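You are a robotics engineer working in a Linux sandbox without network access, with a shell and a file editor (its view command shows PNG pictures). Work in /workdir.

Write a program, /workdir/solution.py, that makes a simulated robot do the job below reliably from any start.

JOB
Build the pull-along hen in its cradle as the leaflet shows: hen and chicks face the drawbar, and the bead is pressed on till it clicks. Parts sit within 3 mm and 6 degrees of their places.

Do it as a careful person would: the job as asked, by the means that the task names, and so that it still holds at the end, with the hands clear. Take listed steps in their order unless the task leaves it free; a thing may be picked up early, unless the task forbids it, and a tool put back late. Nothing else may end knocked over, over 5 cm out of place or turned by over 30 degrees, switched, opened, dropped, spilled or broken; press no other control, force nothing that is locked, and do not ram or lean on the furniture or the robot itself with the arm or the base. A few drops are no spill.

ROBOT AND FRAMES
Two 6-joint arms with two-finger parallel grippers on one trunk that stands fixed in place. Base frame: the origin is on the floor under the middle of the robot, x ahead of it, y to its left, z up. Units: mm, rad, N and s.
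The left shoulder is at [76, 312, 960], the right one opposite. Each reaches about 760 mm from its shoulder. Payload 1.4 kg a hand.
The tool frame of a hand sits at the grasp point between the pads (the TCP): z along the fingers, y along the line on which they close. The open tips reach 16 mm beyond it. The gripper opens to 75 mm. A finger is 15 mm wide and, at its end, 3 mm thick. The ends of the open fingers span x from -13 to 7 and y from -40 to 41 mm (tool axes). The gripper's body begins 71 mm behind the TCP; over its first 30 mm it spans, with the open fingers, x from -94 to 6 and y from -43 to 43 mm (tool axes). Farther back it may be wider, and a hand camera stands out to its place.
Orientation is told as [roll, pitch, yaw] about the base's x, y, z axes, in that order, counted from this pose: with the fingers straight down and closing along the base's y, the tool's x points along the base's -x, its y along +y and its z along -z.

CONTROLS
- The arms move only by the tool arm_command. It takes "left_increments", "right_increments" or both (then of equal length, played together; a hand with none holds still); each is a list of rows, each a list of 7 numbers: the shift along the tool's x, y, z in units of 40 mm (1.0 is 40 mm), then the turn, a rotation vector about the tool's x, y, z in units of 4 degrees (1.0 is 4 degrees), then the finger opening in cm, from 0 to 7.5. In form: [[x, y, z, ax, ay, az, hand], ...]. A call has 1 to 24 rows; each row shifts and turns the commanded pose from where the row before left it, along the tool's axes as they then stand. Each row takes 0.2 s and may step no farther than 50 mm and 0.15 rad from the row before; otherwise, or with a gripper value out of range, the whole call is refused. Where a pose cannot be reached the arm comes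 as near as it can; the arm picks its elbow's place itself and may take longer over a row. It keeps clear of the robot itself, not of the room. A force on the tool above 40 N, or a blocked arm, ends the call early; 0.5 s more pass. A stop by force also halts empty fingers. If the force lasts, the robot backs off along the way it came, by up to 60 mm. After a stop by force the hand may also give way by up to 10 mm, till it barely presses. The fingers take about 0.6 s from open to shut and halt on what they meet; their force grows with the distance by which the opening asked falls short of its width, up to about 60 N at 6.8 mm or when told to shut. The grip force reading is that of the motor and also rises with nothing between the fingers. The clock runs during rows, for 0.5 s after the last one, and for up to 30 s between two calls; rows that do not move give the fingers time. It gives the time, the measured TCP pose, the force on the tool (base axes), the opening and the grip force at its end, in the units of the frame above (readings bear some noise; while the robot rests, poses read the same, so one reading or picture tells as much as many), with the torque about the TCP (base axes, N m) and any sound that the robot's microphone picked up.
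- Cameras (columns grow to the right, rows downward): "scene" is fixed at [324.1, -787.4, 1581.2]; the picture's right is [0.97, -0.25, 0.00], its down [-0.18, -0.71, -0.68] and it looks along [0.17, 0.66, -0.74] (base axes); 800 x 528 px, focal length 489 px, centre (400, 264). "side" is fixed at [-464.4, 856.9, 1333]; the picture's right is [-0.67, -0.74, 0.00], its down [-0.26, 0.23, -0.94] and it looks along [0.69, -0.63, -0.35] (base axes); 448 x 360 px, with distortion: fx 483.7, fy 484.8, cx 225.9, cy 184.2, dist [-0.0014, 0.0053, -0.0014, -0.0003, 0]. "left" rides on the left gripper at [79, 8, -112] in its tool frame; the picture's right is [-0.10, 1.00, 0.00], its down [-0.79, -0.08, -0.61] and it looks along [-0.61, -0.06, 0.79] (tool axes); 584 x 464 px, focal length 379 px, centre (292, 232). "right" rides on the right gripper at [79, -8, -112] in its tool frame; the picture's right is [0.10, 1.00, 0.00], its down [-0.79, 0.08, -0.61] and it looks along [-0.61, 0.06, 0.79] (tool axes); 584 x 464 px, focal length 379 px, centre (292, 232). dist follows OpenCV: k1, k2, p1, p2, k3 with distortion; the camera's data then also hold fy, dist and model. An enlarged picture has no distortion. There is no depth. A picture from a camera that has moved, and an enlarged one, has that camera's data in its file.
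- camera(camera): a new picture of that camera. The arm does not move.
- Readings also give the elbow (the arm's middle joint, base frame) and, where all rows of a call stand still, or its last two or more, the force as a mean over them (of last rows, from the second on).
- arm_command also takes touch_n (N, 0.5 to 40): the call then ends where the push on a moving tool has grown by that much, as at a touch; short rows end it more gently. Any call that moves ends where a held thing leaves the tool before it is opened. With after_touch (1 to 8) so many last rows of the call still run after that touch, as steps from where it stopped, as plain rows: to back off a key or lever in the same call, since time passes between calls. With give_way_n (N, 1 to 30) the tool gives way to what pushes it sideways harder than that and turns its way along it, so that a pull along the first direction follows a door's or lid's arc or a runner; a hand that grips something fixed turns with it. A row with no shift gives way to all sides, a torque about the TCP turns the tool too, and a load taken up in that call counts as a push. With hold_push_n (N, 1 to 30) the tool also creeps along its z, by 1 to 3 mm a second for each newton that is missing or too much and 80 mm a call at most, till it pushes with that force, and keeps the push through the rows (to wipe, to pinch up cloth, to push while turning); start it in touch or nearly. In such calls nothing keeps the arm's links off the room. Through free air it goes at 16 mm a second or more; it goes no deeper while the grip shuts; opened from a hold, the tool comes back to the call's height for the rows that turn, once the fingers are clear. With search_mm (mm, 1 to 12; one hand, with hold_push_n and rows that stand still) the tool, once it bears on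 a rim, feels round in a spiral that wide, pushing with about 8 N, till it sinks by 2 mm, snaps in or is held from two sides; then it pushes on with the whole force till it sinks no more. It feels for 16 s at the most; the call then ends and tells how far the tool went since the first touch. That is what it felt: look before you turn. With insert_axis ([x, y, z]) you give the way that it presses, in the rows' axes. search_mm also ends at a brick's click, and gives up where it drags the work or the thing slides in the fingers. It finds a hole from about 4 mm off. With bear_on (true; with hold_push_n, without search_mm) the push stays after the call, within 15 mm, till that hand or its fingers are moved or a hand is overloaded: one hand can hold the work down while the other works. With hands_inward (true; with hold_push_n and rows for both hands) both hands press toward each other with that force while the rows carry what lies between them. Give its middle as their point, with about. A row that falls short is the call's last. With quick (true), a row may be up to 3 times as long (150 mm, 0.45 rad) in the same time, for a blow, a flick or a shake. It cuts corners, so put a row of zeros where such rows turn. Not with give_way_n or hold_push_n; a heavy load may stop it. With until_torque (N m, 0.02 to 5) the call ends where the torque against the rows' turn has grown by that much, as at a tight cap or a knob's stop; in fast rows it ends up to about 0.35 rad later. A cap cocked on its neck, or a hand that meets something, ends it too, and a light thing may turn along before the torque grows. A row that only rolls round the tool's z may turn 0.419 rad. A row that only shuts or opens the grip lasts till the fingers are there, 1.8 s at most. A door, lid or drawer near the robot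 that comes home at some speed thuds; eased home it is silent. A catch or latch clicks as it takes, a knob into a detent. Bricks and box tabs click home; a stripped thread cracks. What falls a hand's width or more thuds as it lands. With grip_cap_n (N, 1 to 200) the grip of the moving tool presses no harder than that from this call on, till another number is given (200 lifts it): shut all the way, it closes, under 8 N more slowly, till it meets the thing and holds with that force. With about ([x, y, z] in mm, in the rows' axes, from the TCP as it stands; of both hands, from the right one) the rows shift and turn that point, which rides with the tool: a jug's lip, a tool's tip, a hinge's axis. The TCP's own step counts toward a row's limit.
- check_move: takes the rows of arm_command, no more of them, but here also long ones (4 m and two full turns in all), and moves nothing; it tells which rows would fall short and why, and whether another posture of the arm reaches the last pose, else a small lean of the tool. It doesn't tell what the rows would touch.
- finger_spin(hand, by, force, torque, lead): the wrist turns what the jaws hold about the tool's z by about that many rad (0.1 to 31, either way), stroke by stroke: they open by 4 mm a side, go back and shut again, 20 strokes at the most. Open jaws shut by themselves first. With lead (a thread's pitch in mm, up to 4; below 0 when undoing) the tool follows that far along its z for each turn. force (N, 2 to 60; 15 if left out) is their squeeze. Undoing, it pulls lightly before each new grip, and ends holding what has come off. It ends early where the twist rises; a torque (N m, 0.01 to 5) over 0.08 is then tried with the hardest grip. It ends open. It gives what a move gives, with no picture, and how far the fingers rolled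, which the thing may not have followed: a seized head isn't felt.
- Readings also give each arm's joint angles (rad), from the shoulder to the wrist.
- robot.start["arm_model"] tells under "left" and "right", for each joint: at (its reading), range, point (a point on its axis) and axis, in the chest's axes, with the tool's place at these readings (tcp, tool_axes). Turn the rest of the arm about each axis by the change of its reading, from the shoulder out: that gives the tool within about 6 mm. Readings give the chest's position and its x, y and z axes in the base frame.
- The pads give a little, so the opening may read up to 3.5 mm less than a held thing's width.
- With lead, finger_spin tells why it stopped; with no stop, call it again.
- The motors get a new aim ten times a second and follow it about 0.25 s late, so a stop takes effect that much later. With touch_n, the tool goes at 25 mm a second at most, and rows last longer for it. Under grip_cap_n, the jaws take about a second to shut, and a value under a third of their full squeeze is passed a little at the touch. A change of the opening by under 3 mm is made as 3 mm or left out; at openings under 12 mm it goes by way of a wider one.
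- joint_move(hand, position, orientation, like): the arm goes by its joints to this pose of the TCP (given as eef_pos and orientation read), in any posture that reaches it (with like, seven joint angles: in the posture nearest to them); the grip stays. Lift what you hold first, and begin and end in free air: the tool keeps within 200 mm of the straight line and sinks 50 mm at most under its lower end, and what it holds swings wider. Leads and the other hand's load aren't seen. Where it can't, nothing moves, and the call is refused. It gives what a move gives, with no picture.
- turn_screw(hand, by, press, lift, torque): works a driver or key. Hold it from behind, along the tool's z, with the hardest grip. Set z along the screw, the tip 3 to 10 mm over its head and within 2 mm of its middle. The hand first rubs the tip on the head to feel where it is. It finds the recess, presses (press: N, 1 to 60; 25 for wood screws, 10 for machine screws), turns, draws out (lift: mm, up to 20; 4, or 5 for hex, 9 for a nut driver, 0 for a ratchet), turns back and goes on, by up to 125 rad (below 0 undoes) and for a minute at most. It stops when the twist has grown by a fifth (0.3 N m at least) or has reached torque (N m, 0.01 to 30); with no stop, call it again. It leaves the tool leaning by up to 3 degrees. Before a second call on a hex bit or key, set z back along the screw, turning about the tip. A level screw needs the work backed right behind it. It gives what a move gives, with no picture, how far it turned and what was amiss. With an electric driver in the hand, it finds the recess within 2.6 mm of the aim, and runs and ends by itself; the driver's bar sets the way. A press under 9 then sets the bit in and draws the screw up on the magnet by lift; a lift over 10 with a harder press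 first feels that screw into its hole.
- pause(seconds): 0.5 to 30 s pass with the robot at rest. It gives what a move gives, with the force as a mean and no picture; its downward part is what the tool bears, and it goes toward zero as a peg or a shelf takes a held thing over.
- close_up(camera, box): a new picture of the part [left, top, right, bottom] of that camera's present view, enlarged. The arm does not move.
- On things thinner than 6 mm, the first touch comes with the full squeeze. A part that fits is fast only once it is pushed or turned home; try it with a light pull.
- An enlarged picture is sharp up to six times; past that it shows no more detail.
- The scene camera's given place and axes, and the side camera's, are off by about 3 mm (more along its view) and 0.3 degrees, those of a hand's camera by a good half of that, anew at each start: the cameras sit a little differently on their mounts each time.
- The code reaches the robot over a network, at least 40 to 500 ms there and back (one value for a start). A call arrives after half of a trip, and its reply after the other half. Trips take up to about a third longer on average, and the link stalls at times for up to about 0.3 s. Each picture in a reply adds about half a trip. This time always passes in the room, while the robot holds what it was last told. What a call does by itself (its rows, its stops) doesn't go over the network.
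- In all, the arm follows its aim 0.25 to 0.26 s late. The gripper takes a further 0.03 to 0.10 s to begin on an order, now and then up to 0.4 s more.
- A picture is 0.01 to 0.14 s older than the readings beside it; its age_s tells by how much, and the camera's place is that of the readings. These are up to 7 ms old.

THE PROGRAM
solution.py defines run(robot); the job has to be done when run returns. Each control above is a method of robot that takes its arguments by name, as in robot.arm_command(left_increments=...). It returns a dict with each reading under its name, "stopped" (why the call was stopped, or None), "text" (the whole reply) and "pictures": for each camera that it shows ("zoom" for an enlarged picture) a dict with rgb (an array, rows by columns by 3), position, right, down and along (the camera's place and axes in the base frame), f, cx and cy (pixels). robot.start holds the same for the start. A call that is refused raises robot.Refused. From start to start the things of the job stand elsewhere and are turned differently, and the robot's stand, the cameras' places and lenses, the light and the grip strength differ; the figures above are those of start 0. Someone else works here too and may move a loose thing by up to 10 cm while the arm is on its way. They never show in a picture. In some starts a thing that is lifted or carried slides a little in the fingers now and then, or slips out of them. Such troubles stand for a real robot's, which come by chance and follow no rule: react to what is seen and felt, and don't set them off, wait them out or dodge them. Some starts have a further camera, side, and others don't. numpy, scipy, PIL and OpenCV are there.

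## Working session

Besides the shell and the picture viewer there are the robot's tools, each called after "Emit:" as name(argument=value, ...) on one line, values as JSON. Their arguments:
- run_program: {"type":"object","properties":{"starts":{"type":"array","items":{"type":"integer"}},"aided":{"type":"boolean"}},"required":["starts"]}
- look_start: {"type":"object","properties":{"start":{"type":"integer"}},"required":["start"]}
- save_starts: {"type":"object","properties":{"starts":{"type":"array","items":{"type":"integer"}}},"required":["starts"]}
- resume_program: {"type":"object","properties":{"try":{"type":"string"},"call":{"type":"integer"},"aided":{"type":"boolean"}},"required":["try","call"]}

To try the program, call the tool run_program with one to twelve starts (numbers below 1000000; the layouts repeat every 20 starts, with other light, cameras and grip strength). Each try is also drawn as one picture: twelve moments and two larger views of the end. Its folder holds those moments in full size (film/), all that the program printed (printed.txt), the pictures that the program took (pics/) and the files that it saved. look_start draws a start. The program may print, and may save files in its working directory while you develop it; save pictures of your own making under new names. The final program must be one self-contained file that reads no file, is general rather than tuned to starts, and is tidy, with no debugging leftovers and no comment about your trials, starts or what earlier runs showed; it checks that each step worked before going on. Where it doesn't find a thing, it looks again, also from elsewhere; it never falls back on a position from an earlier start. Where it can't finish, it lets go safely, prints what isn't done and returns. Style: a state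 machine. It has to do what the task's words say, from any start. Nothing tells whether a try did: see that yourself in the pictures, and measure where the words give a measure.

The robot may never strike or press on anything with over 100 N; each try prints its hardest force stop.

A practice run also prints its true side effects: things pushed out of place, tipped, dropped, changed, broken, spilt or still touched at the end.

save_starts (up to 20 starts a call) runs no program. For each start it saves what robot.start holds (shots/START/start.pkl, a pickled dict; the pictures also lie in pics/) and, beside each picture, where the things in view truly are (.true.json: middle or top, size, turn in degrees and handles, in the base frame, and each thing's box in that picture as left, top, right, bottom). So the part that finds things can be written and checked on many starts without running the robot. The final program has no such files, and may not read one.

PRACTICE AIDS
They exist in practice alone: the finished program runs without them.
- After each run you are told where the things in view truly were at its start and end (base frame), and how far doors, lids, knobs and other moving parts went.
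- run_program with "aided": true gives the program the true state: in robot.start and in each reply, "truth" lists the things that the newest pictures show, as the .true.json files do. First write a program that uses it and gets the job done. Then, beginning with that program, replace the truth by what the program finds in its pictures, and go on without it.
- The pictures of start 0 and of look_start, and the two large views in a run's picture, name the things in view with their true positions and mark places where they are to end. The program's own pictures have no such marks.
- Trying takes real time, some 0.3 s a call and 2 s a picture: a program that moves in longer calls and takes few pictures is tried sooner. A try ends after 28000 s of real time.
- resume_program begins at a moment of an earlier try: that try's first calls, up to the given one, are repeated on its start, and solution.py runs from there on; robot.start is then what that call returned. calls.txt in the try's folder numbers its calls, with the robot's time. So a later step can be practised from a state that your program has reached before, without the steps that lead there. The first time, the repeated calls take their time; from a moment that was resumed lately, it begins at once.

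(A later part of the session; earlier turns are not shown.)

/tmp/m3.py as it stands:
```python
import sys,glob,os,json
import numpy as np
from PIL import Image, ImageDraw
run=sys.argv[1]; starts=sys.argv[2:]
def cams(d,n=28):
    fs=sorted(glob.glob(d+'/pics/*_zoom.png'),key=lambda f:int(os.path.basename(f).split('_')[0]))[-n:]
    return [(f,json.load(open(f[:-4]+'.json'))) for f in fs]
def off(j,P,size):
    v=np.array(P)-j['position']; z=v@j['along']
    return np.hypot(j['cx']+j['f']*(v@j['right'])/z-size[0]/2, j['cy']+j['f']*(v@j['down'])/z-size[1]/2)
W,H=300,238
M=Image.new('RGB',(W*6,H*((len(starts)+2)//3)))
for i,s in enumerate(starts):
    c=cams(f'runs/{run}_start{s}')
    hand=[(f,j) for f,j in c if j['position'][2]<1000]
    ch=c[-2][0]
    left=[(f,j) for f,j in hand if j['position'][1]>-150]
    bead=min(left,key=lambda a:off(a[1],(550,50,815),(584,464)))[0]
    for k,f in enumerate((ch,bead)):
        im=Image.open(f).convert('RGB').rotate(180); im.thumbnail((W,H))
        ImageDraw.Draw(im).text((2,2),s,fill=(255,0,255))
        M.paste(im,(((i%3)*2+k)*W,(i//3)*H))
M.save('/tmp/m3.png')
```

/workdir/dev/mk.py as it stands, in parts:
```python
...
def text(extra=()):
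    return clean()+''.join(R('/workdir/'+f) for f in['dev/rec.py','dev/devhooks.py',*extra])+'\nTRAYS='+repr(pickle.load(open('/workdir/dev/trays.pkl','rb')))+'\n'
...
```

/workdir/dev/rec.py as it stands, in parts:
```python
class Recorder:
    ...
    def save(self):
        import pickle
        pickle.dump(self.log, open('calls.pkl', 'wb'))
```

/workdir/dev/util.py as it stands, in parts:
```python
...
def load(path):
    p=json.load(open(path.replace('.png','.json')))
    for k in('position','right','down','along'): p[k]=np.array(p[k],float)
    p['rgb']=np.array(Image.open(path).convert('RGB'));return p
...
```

Emit:
run_program(starts=[190,191,192,193,194,195,196,197,198,199,200,201])

```text
start 190: the program ran to its end; ended at 1478 s after 1043 calls; force stops 0; side effects: none; picture: runs/078_start190/film.png
truly, at the start (base frame, mm): red wheel middle [565.0, 250.0, 773.0], turned -86.0 degrees; walnut linchpin middle [488.0, 269.0, 763.0], turned -86.0 degrees; red wheel middle [572.0, 156.0, 773.0], turned -86.0 degrees; walnut linchpin middle [492.0, 221.0, 763.0], turned -86.0 degrees; red wheel middle [635.0, 255.0, 773.0], turned -86.0 degrees; walnut linchpin middle [495.0, 173.0, 763.0], turned -86.0 degrees; red wheel middle [642.0, 161.0, 773.0], turned -86.0 degrees; walnut linchpin middle [499.0, 125.0, 763.0], turned -86.0 degrees; walnut drawbar middle [397.0, 293.0, 745.0], turned -100.0 degrees; wooden hen middle [621.0, -499.0, 816.0], turned -118.0 degrees; walnut wing middle [491.0, -425.0, 764.0], turned -118.0 degrees; walnut wing middle [455.0, -492.0, 764.0], turned -118.0 degrees; red comb middle [522.0, -367.0, 768.0], turned -118.0 degrees; teal tail feather middle [591.0, -398.0, 786.0], turned -118.0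 degrees; orange tail feather middle [556.0, -462.0, 784.0], turned -118.0 degrees; blue tail feather middle [521.0, -527.0, 776.0], turned -118.0 degrees
truly, at the end (base frame, mm): red wheel middle [509.0, -207.0, 785.0], turned -90.0 degrees; walnut linchpin middle [488.0, 8.0, 790.0], turned -77.0 degrees; red wheel middle [591.0, -208.0, 785.0], turned -90.0 degrees; walnut linchpin middle [612.0, 9.0, 790.0], turned -77.0 degrees; red wheel middle [591.0, 8.0, 785.0], turned -90.0 degrees; walnut linchpin middle [488.0, -208.0, 791.0], turned -135.0 degrees; red wheel middle [508.0, 9.0, 785.0], turned -90.0 degrees; walnut linchpin middle [612.0, -208.0, 791.0], turned -127.0 degrees; walnut drawbar middle [549.0, 75.0, 802.0], turned -89.0 degrees; wooden hen middle [550.0, -27.0, 850.0], turned -90.0 degrees; walnut wing middle [533.0, -31.0, 843.0], turned -90.0 degrees; walnut wing middle [565.0, -31.0, 843.0], turned -90.0 degrees; red comb middle [550.0, 6.0, 924.0], turned -90.0 degrees; teal tail feather middle [549.0, -45.0, 898.0], turned -90.0 degrees; orange tail feather middle [549.0, -69.0, 896.0], turned -90.0 degrees; blue tail feather middle [550.0, -93.0, 888.0], turned -90.0 degrees
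CHECK: the front left wheel does not sit well
The hen is built.

start 191: the program ran to its end; ended at 3227 s after 4380 calls; force stops 0; side effects: none; picture: runs/078_start191/film.png
truly, at the start (base frame, mm): red wheel middle [634.0, 327.0, 773.0], turned -97.0 degrees; walnut linchpin middle [563.0, 361.0, 763.0], turned -97.0 degrees; red wheel middle [623.0, 234.0, 773.0], turned -97.0 degrees; walnut linchpin middle [557.0, 313.0, 763.0], turned -97.0 degrees; red wheel middle [704.0, 318.0, 773.0], turned -97.0 degrees; walnut linchpin middle [551.0, 266.0, 763.0], turned -97.0 degrees; red wheel middle [692.0, 225.0, 773.0], turned -97.0 degrees; walnut linchpin middle [545.0, 218.0, 763.0], turned -97.0 degrees; walnut drawbar middle [474.0, 223.0, 745.0], turned -76.0 degrees; wooden hen middle [612.0, -488.0, 816.0], turned -100.0 degrees; walnut wing middle [465.0, -458.0, 764.0], turned -100.0 degrees; walnut wing middle [451.0, -533.0, 764.0], turned -100.0 degrees; red comb middle [477.0, -393.0, 768.0], turned -100.0 degrees; teal tail feather middle [552.0, -401.0, 786.0], turned -100.0 degrees; orange tail feather middle [539.0, -473.0, 784.0], turned -100.0 degrees; blue tail feather middle [525.0, -546.0, 776.0], turned -100.0 degrees
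truly, at the end (base frame, mm): red wheel middle [507.0, -207.0, 785.0], turned -91.0 degrees; walnut linchpin middle [611.0, -209.0, 790.0], turned -137.0 degrees; red wheel middle [592.0, 8.0, 785.0], turned -91.0 degrees; walnut linchpin middle [490.0, 8.0, 790.0], turned -102.0 degrees; red wheel middle [510.0, 9.0, 785.0], turned -91.0 degrees; walnut linchpin middle [613.0, 7.0, 790.0], turned -91.0 degrees; red wheel middle [590.0, -208.0, 785.0], turned -91.0 degrees; walnut linchpin middle [487.0, -207.0, 791.0], turned -153.0 degrees; walnut drawbar middle [552.0, 74.0, 802.0], turned -92.0 degrees; wooden hen middle [550.0, -27.0, 850.0], turned -90.0 degrees; walnut wing middle [535.0, -31.0, 843.0], turned -90.0 degrees; walnut wing middle [566.0, -31.0, 843.0], turned -90.0 degrees; red comb middle [550.0, 6.0, 924.0], turned -90.0 degrees; teal tail feather middle [550.0, -45.0, 898.0], turned -94.0 degrees; orange tail feather middle [550.0, -69.0, 896.0], turned -90.0 degrees; blue tail feather middle [550.0, -93.0, 888.0], turned -90.0 degrees
PUSH: the wing does not slide home
CHECK: the front right wheel does not sit well
Not done: front right wheel

start 192: the program ran to its end; ended at 2033 s after 1187 calls; force stops 0; side effects: none; picture: runs/078_start192/film.png
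truly, at the start (base frame, mm): red wheel middle [648.0, 319.0, 773.0], turned -104.0 degrees; walnut linchpin middle [581.0, 361.0, 763.0], turned -104.0 degrees; red wheel middle [626.0, 228.0, 773.0], turned -104.0 degrees; walnut linchpin middle [570.0, 315.0, 763.0], turned -104.0 degrees; red wheel middle [716.0, 303.0, 773.0], turned -104.0 degrees; walnut linchpin middle [558.0, 268.0, 763.0], turned -104.0 degrees; red wheel middle [694.0, 211.0, 773.0], turned -104.0 degrees; walnut linchpin middle [547.0, 221.0, 763.0], turned -104.0 degrees; walnut drawbar middle [469.0, 340.0, 745.0], turned -99.0 degrees; wooden hen middle [614.0, -511.0, 816.0], turned -115.0 degrees; walnut wing middle [479.0, -444.0, 764.0], turned -115.0 degrees; walnut wing middle [447.0, -513.0, 764.0], turned -115.0 degrees; red comb middle [507.0, -385.0, 768.0], turned -115.0 degrees; teal tail feather middle [578.0, -411.0, 786.0], turned -115.0 degrees; orange tail feather middle [546.0, -477.0, 784.0], turned -115.0 degrees; blue tail feather middle [515.0, -544.0, 776.0], turned -115.0 degrees
truly, at the end (base frame, mm): red wheel middle [591.0, 9.0, 785.0], turned -90.0 degrees; walnut linchpin middle [489.0, -208.0, 790.0], turned -125.0 degrees; red wheel middle [509.0, -208.0, 785.0], turned -90.0 degrees; walnut linchpin middle [611.0, 8.0, 790.0], turned -101.0 degrees; red wheel middle [509.0, 8.0, 785.0], turned -90.0 degrees; walnut linchpin middle [613.0, -207.0, 790.0], turned -137.0 degrees; red wheel middle [592.0, -208.0, 785.0], turned -90.0 degrees; walnut linchpin middle [488.0, 8.0, 790.0], turned -102.0 degrees; walnut drawbar middle [550.0, 75.0, 802.0], turned -90.0 degrees; wooden hen middle [550.0, -27.0, 850.0], turned -89.0 degrees; walnut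 wing middle [534.0, -31.0, 843.0], turned -90.0 degrees; walnut wing middle [565.0, -31.0, 843.0], turned -89.0 degrees; red comb middle [549.0, 6.0, 924.0], turned -89.0 degrees; teal tail feather middle [550.0, -45.0, 898.0], turned -90.0 degrees; orange tail feather middle [550.0, -69.0, 896.0], turned -90.0 degrees; blue tail feather middle [551.0, -92.0, 888.0], turned -89.0 degrees
CHECK: the right wing does not sit well
The hen is built.

start 193: the program ran to its end; ended at 2275 s after 1300 calls; force stops 0; side effects: none; picture: runs/078_start193/film.png
truly, at the start (base frame, mm): red wheel middle [600.0, 257.0, 773.0], turned -83.0 degrees; walnut linchpin middle [522.0, 273.0, 763.0], turned -83.0 degrees; red wheel middle [611.0, 164.0, 773.0], turned -83.0 degrees; walnut linchpin middle [528.0, 225.0, 763.0], turned -83.0 degrees; red wheel middle [669.0, 266.0, 773.0], turned -83.0 degrees; walnut linchpin middle [534.0, 177.0, 763.0], turned -83.0 degrees; red wheel middle [681.0, 173.0, 773.0], turned -83.0 degrees; walnut linchpin middle [540.0, 130.0, 763.0], turned -83.0 degrees; walnut drawbar middle [418.0, 251.0, 745.0], turned -98.0 degrees; wooden hen middle [635.0, -426.0, 816.0], turned -78.0 degrees; walnut wing middle [488.0, -454.0, 764.0], turned -78.0 degrees; walnut wing middle [504.0, -529.0, 764.0], turned -78.0 degrees; red comb middle [474.0, -390.0, 768.0], turned -78.0 degrees; teal tail feather middle [546.0, -368.0, 786.0], turned -78.0 degrees; orange tail feather middle [562.0, -440.0, 784.0], turned -78.0 degrees; blue tail feather middle [577.0, -512.0, 776.0], turned -78.0 degrees
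truly, at the end (base frame, mm): red wheel middle [508.0, -207.0, 785.0], turned -90.0 degrees; walnut linchpin middle [613.0, 8.0, 790.0], turned -79.0 degrees; red wheel middle [590.0, -208.0, 785.0], turned -90.0 degrees; walnut linchpin middle [489.0, 8.0, 790.0], turned -78.0 degrees; red wheel middle [592.0, 8.0, 785.0], turned -90.0 degrees; walnut linchpin middle [487.0, -207.0, 791.0], turned -134.0 degrees; red wheel middle [510.0, 9.0, 785.0], turned -90.0 degrees; walnut linchpin middle [611.0, -208.0, 791.0], turned -133.0 degrees; walnut drawbar middle [551.0, 74.0, 802.0], turned -90.0 degrees; wooden hen middle [550.0, -27.0, 850.0], turned -91.0 degrees; walnut wing middle [566.0, -31.0, 843.0], turned -91.0 degrees; walnut wing middle [535.0, -31.0, 843.0], turned -91.0 degrees; red comb middle [551.0, 6.0, 924.0], turned -90.0 degrees; teal tail feather middle [550.0, -45.0, 898.0], turned -91.0 degrees; orange tail feather middle [550.0, -68.0, 896.0], turned -90.0 degrees; blue tail feather middle [550.0, -93.0, 888.0], turned -91.0 degrees
CHECK: the front right wheel does not sit well
The hen is built.

start 194: the program ran to its end; ended at 1646 s after 1248 calls; force stops 0; side effects: none; picture: runs/078_start194/film.png
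truly, at the start (base frame, mm): red wheel middle [602.0, 294.0, 773.0], turned -74.0 degrees; walnut linchpin middle [523.0, 297.0, 763.0], turned -74.0 degrees; red wheel middle [627.0, 203.0, 773.0], turned -74.0 degrees; walnut linchpin middle [536.0, 251.0, 763.0], turned -74.0 degrees; red wheel middle [669.0, 313.0, 773.0], turned -74.0 degrees; walnut linchpin middle [549.0, 205.0, 763.0], turned -74.0 degrees; red wheel middle [695.0, 222.0, 773.0], turned -74.0 degrees; walnut linchpin middle [562.0, 159.0, 763.0], turned -74.0 degrees; walnut drawbar middle [369.0, 274.0, 745.0], turned -68.0 degrees; wooden hen middle [628.0, -418.0, 816.0], turned -78.0 degrees; walnut wing middle [481.0, -445.0, 764.0], turned -78.0 degrees; walnut wing middle [496.0, -519.0, 764.0], turned -78.0 degrees; red comb middle [468.0, -380.0, 768.0], turned -78.0 degrees; teal tail feather middle [540.0, -360.0, 786.0], turned -78.0 degrees; orange tail feather middle [555.0, -431.0, 784.0], turned -78.0 degrees; blue tail feather middle [570.0, -504.0, 776.0], turned -78.0 degrees
truly, at the end (base frame, mm): red wheel middle [508.0, -207.0, 785.0], turned -90.0 degrees; walnut linchpin middle [488.0, 9.0, 790.0], turned -78.0 degrees; red wheel middle [590.0, -208.0, 785.0], turned -90.0 degrees; walnut linchpin middle [612.0, 8.0, 790.0], turned -66.0 degrees; red wheel middle [591.0, 8.0, 785.0], turned -90.0 degrees; walnut linchpin middle [487.0, -207.0, 791.0], turned -131.0 degrees; red wheel middle [509.0, 9.0, 785.0], turned -90.0 degrees; walnut linchpin middle [611.0, -208.0, 791.0], turned -113.0 degrees; walnut drawbar middle [550.0, 74.0, 802.0], turned -90.0 degrees; wooden hen middle [550.0, -27.0, 850.0], turned -90.0 degrees; walnut wing middle [565.0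, -31.0, 843.0], turned -90.0 degrees; walnut wing middle [534.0, -30.0, 843.0], turned -90.0 degrees; red comb middle [550.0, 6.0, 924.0], turned -91.0 degrees; teal tail feather middle [550.0, -45.0, 898.0], turned -90.0 degrees; orange tail feather middle [550.0, -68.0, 896.0], turned -90.0 degrees; blue tail feather middle [550.0, -92.0, 888.0], turned -90.0 degrees
GRASP: the teal is not where it was
The hen is built.

start 195: the program ran to its end; ended at 1683 s after 1207 calls; force stops 0; side effects: none; picture: runs/078_start195/film.png
truly, at the start (base frame, mm): red wheel middle [574.0, 273.0, 773.0], turned -102.0 degrees; walnut linchpin middle [505.0, 313.0, 763.0], turned -102.0 degrees; red wheel middle [554.0, 181.0, 773.0], turned -102.0 degrees; walnut linchpin middle [495.0, 266.0, 763.0], turned -102.0 degrees; red wheel middle [642.0, 259.0, 773.0], turned -102.0 degrees; walnut linchpin middle [485.0, 219.0, 763.0], turned -102.0 degrees; red wheel middle [623.0, 167.0, 773.0], turned -102.0 degrees; walnut linchpin middle [475.0, 172.0, 763.0], turned -102.0 degrees; walnut drawbar middle [405.0, 300.0, 745.0], turned -88.0 degrees; wooden hen middle [717.0, -459.0, 816.0], turned -95.0 degrees; walnut wing middle [568.0, -442.0, 764.0], turned -95.0 degrees; walnut wing middle [561.0, -518.0, 764.0], turned -95.0 degrees; red comb middle [574.0, -376.0, 768.0], turned -95.0 degrees; teal tail feather middle [649.0, -377.0, 786.0], turned -95.0 degrees; orange tail feather middle [642.0, -450.0, 784.0], turned -95.0 degrees; blue tail feather middle [635.0, -524.0, 776.0], turned -95.0 degrees
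truly, at the end (base frame, mm): red wheel middle [509.0, 8.0, 785.0], turned -90.0 degrees; walnut linchpin middle [612.0, 8.0, 790.0], turned -102.0 degrees; red wheel middle [509.0, -208.0, 785.0], turned -90.0 degrees; walnut linchpin middle [489.0, 8.0, 790.0], turned -102.0 degrees; red wheel middle [591.0, 8.0, 785.0], turned -90.0 degrees; walnut linchpin middle [488.0, -208.0, 792.0], turned -157.0 degrees; red wheel middle [591.0, -208.0, 785.0], turned -90.0 degrees; walnut linchpin middle [612.0, -208.0, 791.0], turned -154.0 degrees; walnut drawbar middle [550.0, 74.0, 802.0], turned -90.0 degrees; wooden hen middle [550.0, -27.0, 850.0], turned -89.0 degrees; walnut wing middle [534.0, -32.0, 843.0], turned -89.0 degrees; walnut wing middle [566.0, -31.0, 843.0], turned -89.0 degrees; red comb middle [550.0, 6.0, 924.0], turned -89.0 degrees; teal tail feather middle [551.0, -45.0, 898.0], turned -89.0 degrees; orange tail feather middle [550.0, -68.0, 896.0], turned -90.0 degrees; blue tail feather middle [551.0, -93.0, 888.0], turned -89.0 degrees
PUSH: the right arm was stopped: stopped in row 11 (right hand): the arm was blocked (hand on something outside); the commanded pose is now the measured one
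The hen is built.

start 196: the program ran to its end; ended at 1771 s after 1217 calls; force stops 0; side effects: none; picture: runs/078_start196/film.png
truly, at the start (base frame, mm): red wheel middle [591.0, 338.0, 773.0], turned -95.0 degrees; walnut linchpin middle [518.0, 369.0, 763.0], turned -95.0 degrees; red wheel middle [584.0, 245.0, 773.0], turned -95.0 degrees; walnut linchpin middle [515.0, 321.0, 763.0], turned -95.0 degrees; red wheel middle [661.0, 333.0, 773.0], turned -95.0 degrees; walnut linchpin middle [511.0, 273.0, 763.0], turned -95.0 degrees; red wheel middle [654.0, 239.0, 773.0], turned -95.0 degrees; walnut linchpin middle [507.0, 226.0, 763.0], turned -95.0 degrees; walnut drawbar middle [405.0, 251.0, 745.0], turned -81.0 degrees; wooden hen middle [632.0, -495.0, 816.0], turned -108.0 degrees; walnut wing middle [490.0, -447.0, 764.0], turned -108.0 degrees; walnut wing middle [466.0, -519.0, 764.0], turned -108.0 degrees; red comb middle [510.0, -384.0, 768.0], turned -108.0 degrees; teal tail feather middle [583.0, -401.0, 786.0], turned -108.0 degrees; orange tail feather middle [561.0, -471.0, 784.0], turned -108.0 degrees; blue tail feather middle [538.0, -541.0, 776.0], turned -108.0 degrees
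truly, at the end (base frame, mm): red wheel middle [510.0, -208.0, 785.0], turned -89.0 degrees; walnut linchpin middle [489.0, -208.0, 790.0], turned -112.0 degrees; red wheel middle [590.0, 9.0, 785.0], turned -89.0 degrees; walnut linchpin middle [487.0, 7.0, 790.0], turned -88.0 degrees; red wheel middle [508.0, 8.0, 785.0], turned -89.0 degrees; walnut linchpin middle [610.0, 9.0, 790.0], turned -89.0 degrees; red wheel middle [592.0, -207.0, 785.0], turned -89.0 degrees; walnut linchpin middle [613.0, -207.0, 790.0], turned -148.0 degrees; walnut drawbar middle [548.0, 74.0, 802.0], turned -89.0 degrees; wooden hen middle [549.0, -27.0, 850.0], turned -89.0 degrees; walnut wing middle [534.0, -32.0, 843.0], turned -89.0 degrees; walnut wing middle [565.0, -31.0, 843.0], turned -89.0 degrees; red comb middle [549.0, 5.0, 924.0], turned -89.0 degrees; teal tail feather middle [549.0, -45.0, 898.0], turned -89.0 degrees; orange tail feather middle [550.0, -69.0, 896.0], turned -88.0 degrees; blue tail feather middle [550.0, -93.0, 888.0], turned -89.0 degrees
CHECK: the rear left wheel does not sit well
GRASP: the right arm was stopped: stopped in row 2 (right hand): the held thing left the tool; the commanded pose is now the measured one
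The hen is built.

start 197: the program ran to its end; ended at 1519 s after 1135 calls; force stops 0; side effects: none; picture: runs/078_start197/film.png
truly, at the start (base frame, mm): red wheel middle [625.0, 321.0, 773.0], turned -101.0 degrees; walnut linchpin middle [556.0, 359.0, 763.0], turned -101.0 degrees; red wheel middle [608.0, 228.0, 773.0], turned -101.0 degrees; walnut linchpin middle [547.0, 312.0, 763.0], turned -101.0 degrees; red wheel middle [694.0, 308.0, 773.0], turned -101.0 degrees; walnut linchpin middle [538.0, 265.0, 763.0], turned -101.0 degrees; red wheel middle [677.0, 216.0, 773.0], turned -101.0 degrees; walnut linchpin middle [530.0, 217.0, 763.0], turned -101.0 degrees; walnut drawbar middle [414.0, 282.0, 745.0], turned -94.0 degrees; wooden hen middle [624.0, -421.0, 816.0], turned -80.0 degrees; walnut wing middle [476.0, -443.0, 764.0], turned -80.0 degrees; walnut wing middle [489.0, -518.0, 764.0], turned -80.0 degrees; red comb middle [464.0, -378.0, 768.0], turned -80.0 degrees; teal tail feather middle [537.0, -360.0, 786.0], turned -80.0 degrees; orange tail feather middle [550.0, -432.0, 784.0], turned -80.0 degrees; blue tail feather middle [563.0, -505.0, 776.0], turned -80.0 degrees
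truly, at the end (base frame, mm): red wheel middle [591.0, 8.0, 785.0], turned -90.0 degrees; walnut linchpin middle [612.0, 8.0, 790.0], turned -103.0 degrees; red wheel middle [508.0, -207.0, 785.0], turned -90.0 degrees; walnut linchpin middle [611.0, -208.0, 790.0], turned -139.0 degrees; red wheel middle [508.0, 9.0, 785.0], turned -90.0 degrees; walnut linchpin middle [488.0, 8.0, 790.0], turned -90.0 degrees; red wheel middle [590.0, -208.0, 785.0], turned -90.0 degrees; walnut linchpin middle [487.0, -207.0, 791.0], turned -155.0 degrees; walnut drawbar middle [550.0, 75.0, 802.0], turned -90.0 degrees; wooden hen middle [550.0, -27.0, 850.0], turned -89.0 degrees; walnut wing middle [565.0, -31.0, 843.0], turned -89.0 degrees; walnut wing middle [534.0, -31.0, 843.0], turned -90.0 degrees; red comb middle [550.0, 6.0, 924.0], turned -90.0 degrees; teal tail feather middle [549.0, -45.0, 898.0], turned -89.0 degrees; orange tail feather middle [550.0, -68.0, 896.0], turned -90.0 degrees; blue tail feather middle [551.0, -92.0, 888.0], turned -89.0 degrees
GRASP: the right arm was stopped: stopped in row 6 (right hand): the held thing left the tool; the commanded pose is now the measured one
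The hen is built.

start 198: the program ran to its end; ended at 1500 s after 1161 calls; force stops 0; side effects: none; picture: runs/078_start198/film.png
truly, at the start (base frame, mm): red wheel middle [597.0, 279.0, 773.0], turned -125.0 degrees; walnut linchpin middle [550.0, 343.0, 763.0], turned -125.0 degrees; red wheel middle [542.0, 203.0, 773.0], turned -125.0 degrees; walnut linchpin middle [523.0, 304.0, 763.0], turned -125.0 degrees; red wheel middle [654.0, 239.0, 773.0], turned -125.0 degrees; walnut linchpin middle [495.0, 265.0, 763.0], turned -125.0 degrees; red wheel middle [599.0, 162.0, 773.0], turned -125.0 degrees; walnut linchpin middle [467.0, 226.0, 763.0], turned -125.0 degrees; walnut drawbar middle [360.0, 282.0, 745.0], turned -85.0 degrees; wooden hen middle [659.0, -453.0, 816.0], turned -93.0 degrees; walnut wing middle [509.0, -442.0, 764.0], turned -93.0 degrees; walnut wing middle [505.0, -518.0, 764.0], turned -93.0 degrees; red comb middle [513.0, -376.0, 768.0], turned -93.0 degrees; teal tail feather middle [588.0, -374.0, 786.0], turned -93.0 degrees; orange tail feather middle [584.0, -447.0, 784.0], turned -93.0 degrees; blue tail feather middle [580.0, -521.0, 776.0], turned -93.0 degrees
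truly, at the end (base frame, mm): red wheel middle [509.0, 7.0, 785.0], turned -90.0 degrees; walnut linchpin middle [488.0, -209.0, 790.0], turned -138.0 degrees; red wheel middle [509.0, -209.0, 785.0], turned -90.0 degrees; walnut linchpin middle [612.0, 8.0, 790.0], turned -126.0 degrees; red wheel middle [592.0, 8.0, 785.0], turned -90.0 degrees; walnut linchpin middle [488.0, 7.0, 790.0], turned -126.0 degrees; red wheel middle [593.0, -208.0, 785.0], turned -90.0 degrees; walnut linchpin middle [612.0, -208.0, 791.0], turned -177.0 degrees; walnut drawbar middle [550.0, 73.0, 802.0], turned -90.0 degrees; wooden hen middle [550.0, -28.0, 850.0], turned -90.0 degrees; walnut wing middle [566.0, -32.0, 843.0], turned -90.0 degrees; walnut wing middle [535.0, -32.0, 843.0], turned -90.0 degrees; red comb middle [550.0, 5.0, 924.0], turned -90.0 degrees; teal tail feather middle [550.0, -46.0, 898.0], turned -90.0 degrees; orange tail feather middle [550.0, -69.0, 896.0], turned -90.0 degrees; blue tail feather middle [550.0, -94.0, 888.0], turned -90.0 degrees
The hen is built.

start 199: the program ran to its end; ended at 2167 s after 1216 calls; force stops 0; side effects: none; picture: runs/078_start199/film.png
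truly, at the start (base frame, mm): red wheel middle [560.0, 259.0, 773.0], turned -71.0 degrees; walnut linchpin middle [481.0, 259.0, 763.0], turned -71.0 degrees; red wheel middle [590.0, 170.0, 773.0], turned -71.0 degrees; walnut linchpin middle [496.0, 213.0, 763.0], turned -71.0 degrees; red wheel middle [626.0, 282.0, 773.0], turned -71.0 degrees; walnut linchpin middle [512.0, 168.0, 763.0], turned -71.0 degrees; red wheel middle [656.0, 193.0, 773.0], turned -71.0 degrees; walnut linchpin middle [527.0, 122.0, 763.0], turned -71.0 degrees; walnut drawbar middle [397.0, 299.0, 745.0], turned -58.0 degrees; wooden hen middle [675.0, -391.0, 816.0], turned -64.0 degrees; walnut wing middle [538.0, -454.0, 764.0], turned -64.0 degrees; walnut wing middle [571.0, -522.0, 764.0], turned -64.0 degrees; red comb middle [510.0, -394.0, 768.0], turned -64.0 degrees; teal tail feather middle [575.0, -356.0, 786.0], turned -64.0 degrees; orange tail feather middle [607.0, -422.0, 784.0], turned -64.0 degrees; blue tail feather middle [639.0, -489.0, 776.0], turned -64.0 degrees
truly, at the end (base frame, mm): red wheel middle [509.0, -208.0, 785.0], turned -90.0 degrees; walnut linchpin middle [611.0, 8.0, 790.0], turned -68.0 degrees; red wheel middle [591.0, -208.0, 785.0], turned -90.0 degrees; walnut linchpin middle [487.0, 8.0, 790.0], turned -53.0 degrees; red wheel middle [590.0, 8.0, 785.0], turned -90.0 degrees; walnut linchpin middle [488.0, -208.0, 790.0], turned -113.0 degrees; red wheel middle [508.0, 8.0, 785.0], turned -90.0 degrees; walnut linchpin middle [612.0, -208.0, 792.0], turned -113.0 degrees; walnut drawbar middle [549.0, 75.0, 802.0], turned -90.0 degrees; wooden hen middle [549.0, -27.0, 850.0], turned -89.0 degrees; walnut wing middle [566.0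, -31.0, 843.0], turned -90.0 degrees; walnut wing middle [533.0, -32.0, 843.0], turned -90.0 degrees; red comb middle [549.0, 5.0, 924.0], turned -89.0 degrees; teal tail feather middle [549.0, -45.0, 898.0], turned -89.0 degrees; orange tail feather middle [549.0, -69.0, 896.0], turned -89.0 degrees; blue tail feather middle [550.0, -93.0, 888.0], turned -89.0 degrees
The hen is built.

start 200: the program ran to its end; ended at 1781 s after 1149 calls; force stops 0; side effects: none; picture: runs/078_start200/film.png
truly, at the start (base frame, mm): red wheel middle [576.0, 337.0, 773.0], turned -71.0 degrees; walnut linchpin middle [497.0, 337.0, 763.0], turned -71.0 degrees; red wheel middle [606.0, 248.0, 773.0], turned -71.0 degrees; walnut linchpin middle [512.0, 291.0, 763.0], turned -71.0 degrees; red wheel middle [642.0, 359.0, 773.0], turned -71.0 degrees; walnut linchpin middle [527.0, 246.0, 763.0], turned -71.0 degrees; red wheel middle [672.0, 270.0, 773.0], turned -71.0 degrees; walnut linchpin middle [543.0, 200.0, 763.0], turned -71.0 degrees; walnut drawbar middle [389.0, 251.0, 745.0], turned -100.0 degrees; wooden hen middle [636.0, -454.0, 816.0], turned -99.0 degrees; walnut wing middle [488.0, -427.0, 764.0], turned -99.0 degrees; walnut wing middle [477.0, -503.0, 764.0], turned -99.0 degrees; red comb middle [499.0, -362.0, 768.0], turned -99.0 degrees; teal tail feather middle [574.0, -368.0, 786.0], turned -99.0 degrees; orange tail feather middle [562.0, -441.0, 784.0], turned -99.0 degrees; blue tail feather middle [551.0, -513.0, 776.0], turned -99.0 degrees
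truly, at the end (base frame, mm): red wheel middle [509.0, -208.0, 785.0], turned -90.0 degrees; walnut linchpin middle [487.0, -207.0, 790.0], turned -89.0 degrees; red wheel middle [591.0, -208.0, 785.0], turned -90.0 degrees; walnut linchpin middle [489.0, 8.0, 790.0], turned -66.0 degrees; red wheel middle [592.0, 8.0, 785.0], turned -90.0 degrees; walnut linchpin middle [612.0, 8.0, 790.0], turned -66.0 degrees; red wheel middle [509.0, 9.0, 785.0], turned -90.0 degrees; walnut linchpin middle [612.0, -208.0, 790.0], turned -113.0 degrees; walnut drawbar middle [551.0, 74.0, 802.0], turned -90.0 degrees; wooden hen middle [550.0, -27.0, 850.0], turned -90.0 degrees; walnut wing middle [535.0, -31.0, 843.0], turned -90.0 degrees; walnut wing middle [566.0, -31.0, 843.0], turned -90.0 degrees; red comb middle [550.0, 6.0, 924.0], turned -90.0 degrees; teal tail feather middle [550.0, -45.0, 898.0], turned -90.0 degrees; orange tail feather middle [551.0, -68.0, 896.0], turned -89.0 degrees; blue tail feather middle [551.0, -93.0, 888.0], turned -90.0 degrees
CHECK: the front left wheel does not sit well
The hen is built.

start 201: the program ran to its end; ended at 1737 s after 1074 calls; force stops 1, the hardest at 40 N; side effects: none; picture: runs/078_start201/film.png
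truly, at the start (base frame, mm): red wheel middle [579.0, 276.0, 773.0], turned -85.0 degrees; walnut linchpin middle [502.0, 295.0, 763.0], turned -85.0 degrees; red wheel middle [586.0, 182.0, 773.0], turned -85.0 degrees; walnut linchpin middle [506.0, 247.0, 763.0], turned -85.0 degrees; red wheel middle [649.0, 281.0, 773.0], turned -85.0 degrees; walnut linchpin middle [510.0, 199.0, 763.0], turned -85.0 degrees; red wheel middle [656.0, 188.0, 773.0], turned -85.0 degrees; walnut linchpin middle [514.0, 151.0, 763.0], turned -85.0 degrees; walnut drawbar middle [379.0, 311.0, 745.0], turned -60.0 degrees; wooden hen middle [657.0, -399.0, 816.0], turned -88.0 degrees; walnut wing middle [507.0, -401.0, 764.0], turned -88.0 degrees; walnut wing middle [510.0, -477.0, 764.0], turned -88.0 degrees; red comb middle [505.0, -335.0, 768.0], turned -88.0 degrees; teal tail feather middle [579.0, -327.0, 786.0], turned -88.0 degrees; orange tail feather middle [582.0, -400.0, 784.0], turned -88.0 degrees; blue tail feather middle [584.0, -474.0, 776.0], turned -88.0 degrees
truly, at the end (base frame, mm): red wheel middle [508.0, -208.0, 785.0], turned -91.0 degrees; walnut linchpin middle [489.0, 8.0, 790.0], turned -90.0 degrees; red wheel middle [590.0, -208.0, 785.0], turned -91.0 degrees; walnut linchpin middle [613.0, 7.0, 790.0], turned -77.0 degrees; red wheel middle [592.0, 8.0, 785.0], turned -91.0 degrees; walnut linchpin middle [487.0, -207.0, 790.0], turned -136.0 degrees; red wheel middle [510.0, 9.0, 785.0], turned -91.0 degrees; walnut linchpin middle [611.0, -209.0, 791.0], turned -136.0 degrees; walnut drawbar middle [551.0, 74.0, 802.0], turned -91.0 degrees; wooden hen middle [550.0, -27.0, 850.0], turned -90.0 degrees; walnut wing middle [566.0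, -31.0, 843.0], turned -90.0 degrees; walnut wing middle [535.0, -31.0, 843.0], turned -90.0 degrees; red comb middle [550.0, 6.0, 924.0], turned -90.0 degrees; teal tail feather middle [550.0, -46.0, 898.0], turned -91.0 degrees; orange tail feather middle [550.0, -69.0, 896.0], turned -90.0 degrees; blue tail feather middle [551.0, -93.0, 888.0], turned -90.0 degrees
LINE_UP: the right arm was stopped: stopped in row 4 (right hand): the force on the tool passed its limit at 40 N (the readings are from after the stop); the commanded pose is now the measured one
The hen is built.
```

```bash
cd /workdir; for s in $(seq 190 201); do echo "== $s"; sort runs/078_start$s/printed.txt | uniq -c | sort -rn | cut -c1-170 | head -12; done; echo; cat runs/078_start191/printed.txt | cut -c1-150 | head -60; ls runs/078_start191; python3 /tmp/m3.py 078 $(seq 190 201)
```

```text
== 190
      1 The hen is built.
      1 CHECK: the front left wheel does not sit well
== 191
      1 PUSH: the wing does not slide home
      1 Not done: front right wheel
      1 CHECK: the front right wheel does not sit well
== 192
      1 The hen is built.
      1 CHECK: the right wing does not sit well
== 193
      1 The hen is built.
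      1 CHECK: the front right wheel does not sit well
== 194
      1 The hen is built.
      1 GRASP: the teal is not where it was
== 195
      1 The hen is built.
      1 PUSH: the right arm was stopped: stopped in row 11 (right hand): the arm was blocked (hand on something outside); the commanded pose is now the measured one
== 196
      1 The hen is built.
      1 GRASP: the right arm was stopped: stopped in row 2 (right hand): the held thing left the tool; the commanded pose is now the measured one
      1 CHECK: the rear left wheel does not sit well
== 197
      1 The hen is built.
      1 GRASP: the right arm was stopped: stopped in row 6 (right hand): the held thing left the tool; the commanded pose is now the measured one
== 198
      1 The hen is built.
== 199
      1 The hen is built.
== 200
      1 The hen is built.
      1 CHECK: the front left wheel does not sit well
== 201
      1 The hen is built.
      1 LINE_UP: the right arm was stopped: stopped in row 4 (right hand): the force on the tool passed its limit at 40 N (the readings are from after the stop); the comm

PUSH: the wing does not slide home
CHECK: the front right wheel does not sit well
Not done: front right wheel
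calls.txt
film
film.png
pics
printed.txt
solution.py
```

View /tmp/m3.png

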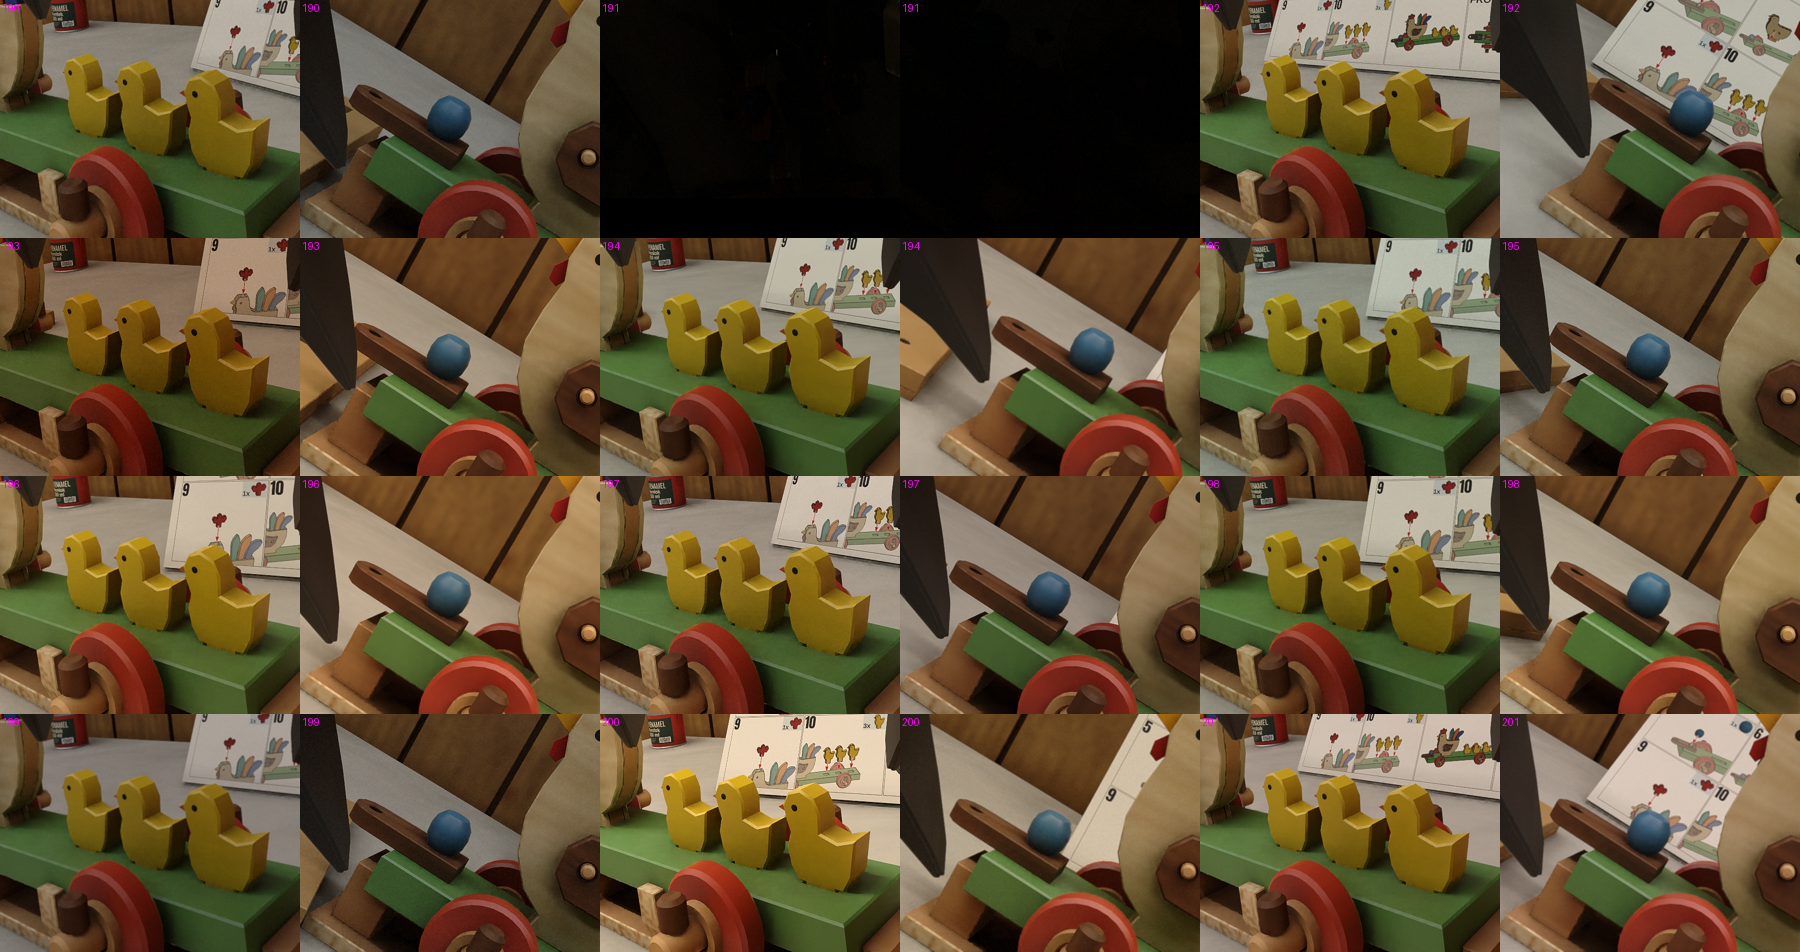

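```bash
cd /workdir && for s in $(seq 190 201); do echo "$s clicks: $(grep -ci 'click' runs/078_start$s/calls.txt) thuds: $(grep -ci 'thud' runs/078_start$s/calls.txt)"; done; head -5 runs/078_start191/calls.txt | cut -c1-200; tail -3 runs/078_start191/calls.txt | cut -c1-200; ls runs/078_start191/film; grep -n -i "click" solution.py; python3 - <<'E'
from PIL import Image
import numpy as np
im=Image.open('runs/078_start191/film.png').convert('RGB');print(im.size)
E
```

```text
190 clicks: 0 thuds: 0
191 clicks: 0 thuds: 0
192 clicks: 0 thuds: 0
193 clicks: 0 thuds: 0
194 clicks: 0 thuds: 0
195 clicks: 0 thuds: 0
196 clicks: 0 thuds: 0
197 clicks: 0 thuds: 0
198 clicks: 0 thuds: 0
199 clicks: 0 thuds: 0
200 clicks: 0 thuds: 0
201 clicks: 0 thuds: 0
1 0.3 s camera
2 0.6 s camera
3 1.0 s camera
4 1.5 s camera
5 1.9 s camera
4378 3219.4 s close_up
4379 3223.8 s arm_command
4380 3226.9 s arm_command
00_0s.png
01_25s.png
02_122s.png
03_337s.png
04_511s.png
05_778s.png
06_1137s.png
07_1400s.png
08_1719s.png
09_2224s.png
10_2733s.png
11_3227s.png
2023:        self.whole, self.part, self.done, self.clicked = self, None, False, False
2918:            return "snap" in self.arm.heard or "click" in self.arm.heard
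3374:            seat.clicked = fitting.arrived
3375:            if not seat.clicked:
3376:                raise Setback("the bead did not click")
3385:        loose = 3 if seat.clicked or seat is not seat.whole else np.interp(self.setbacks[seat], (2, 5), (1, 1.3))
(1280, 1000)
```

View /workdir/runs/078_start191/film.png

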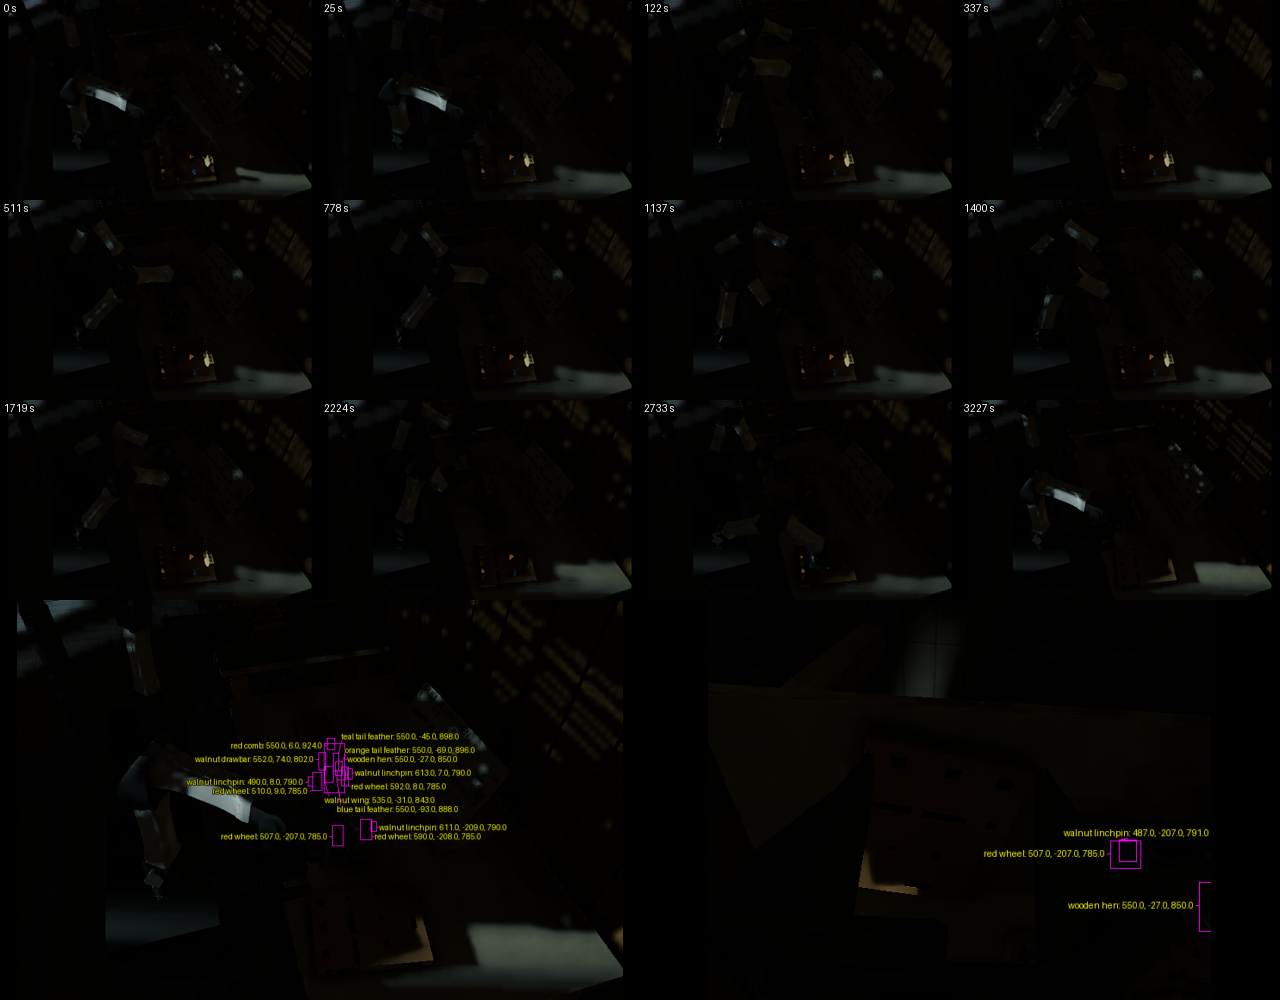

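```bash
cd /workdir && cat /tmp/m3.py; ls runs/078_start191/pics | tail -6; ls runs/078_start191/pics | wc -l; python3 - <<'E'
import glob,json,re
import numpy as np
from PIL import Image,ImageDraw
fs=sorted(glob.glob('runs/078_start191/pics/*.png'),key=lambda f:int(re.findall(r'(\d+)_',f.split('/')[-1])[0]))
fs=fs[-420:]
groups=[]
for f in fs:
    try: j=json.load(open(f[:-4]+'.json'))
    except Exception as e: j={}
    key=str([np.round(j.get(k,0),0 if k in('position','f','cx','cy') else 2).tolist() if k in j else None for k in('position','f','cx','cy')])+f.split('_')[-1]
    a=np.asarray(Image.open(f).convert('RGB'),np.float32)
    if groups and groups[-1][1][0].shape==a.shape and (groups[-1][0]==key): groups[-1][1].append(a)
    else: groups.append([key,[a],f])
print(len(groups),[len(g[1]) for g in groups])
gs=groups[-48:]
W,H=230,180
M=Image.new('RGB',(W*8,H*6))
for i,g in enumerate(gs):
    a=np.mean(g[1],0); a=np.clip(a/max(np.percentile(a,97),1),0,1)**0.7*255
    t=Image.fromarray(a.astype(np.uint8)).resize((W,H),Image.BOX);ImageDraw.Draw(t).text((2,2),g[2].split('/')[-1],fill=(255,0,255))
    M.paste(t,(i%8*W,i//8*H))
M.save('/tmp/m191.png')
E
```

```text
import sys,glob,os,json
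import numpy as np
from PIL import Image, ImageDraw
run=sys.argv[1]; starts=sys.argv[2:]
def cams(d,n=28):
    fs=sorted(glob.glob(d+'/pics/*_zoom.png'),key=lambda f:int(os.path.basename(f).split('_')[0]))[-n:]
    return [(f,json.load(open(f[:-4]+'.json'))) for f in fs]
def off(j,P,size):
    v=np.array(P)-j['position']; z=v@j['along']
    return np.hypot(j['cx']+j['f']*(v@j['right'])/z-size[0]/2, j['cy']+j['f']*(v@j['down'])/z-size[1]/2)
W,H=300,238
M=Image.new('RGB',(W*6,H*((len(starts)+2)//3)))
for i,s in enumerate(starts):
    c=cams(f'runs/{run}_start{s}')
    hand=[(f,j) for f,j in c if j['position'][2]<1000]
    ch=c[-2][0]
    left=[(f,j) for f,j in hand if j['position'][1]>-150]
    bead=min(left,key=lambda a:off(a[1],(550,50,815),(584,464)))[0]
    for k,f in enumerate((ch,bead)):
        im=Image.open(f).convert('RGB').rotate(180); im.thumbnail((W,H))
        ImageDraw.Draw(im).text((2,2),s,fill=(255,0,255))
        M.paste(im,(((i%3)*2+k)*W,(i//3)*H))
M.save('/tmp/m3.png')
995_left.json
995_left.png
998_left.json
998_left.png
999_left.json
999_left.png
7156
51 [3, 7, 7, 8, 7, 8, 7, 8, 7, 8, 8, 7, 7, 12, 7, 8, 7, 12, 8, 7, 8, 12, 7, 8, 7, 12, 11, 8, 7, 12, 11, 8, 8, 8, 8, 7, 8, 8, 8, 8, 7, 12, 11, 8, 7, 7, 7, 7, 8, 7, 12]
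```

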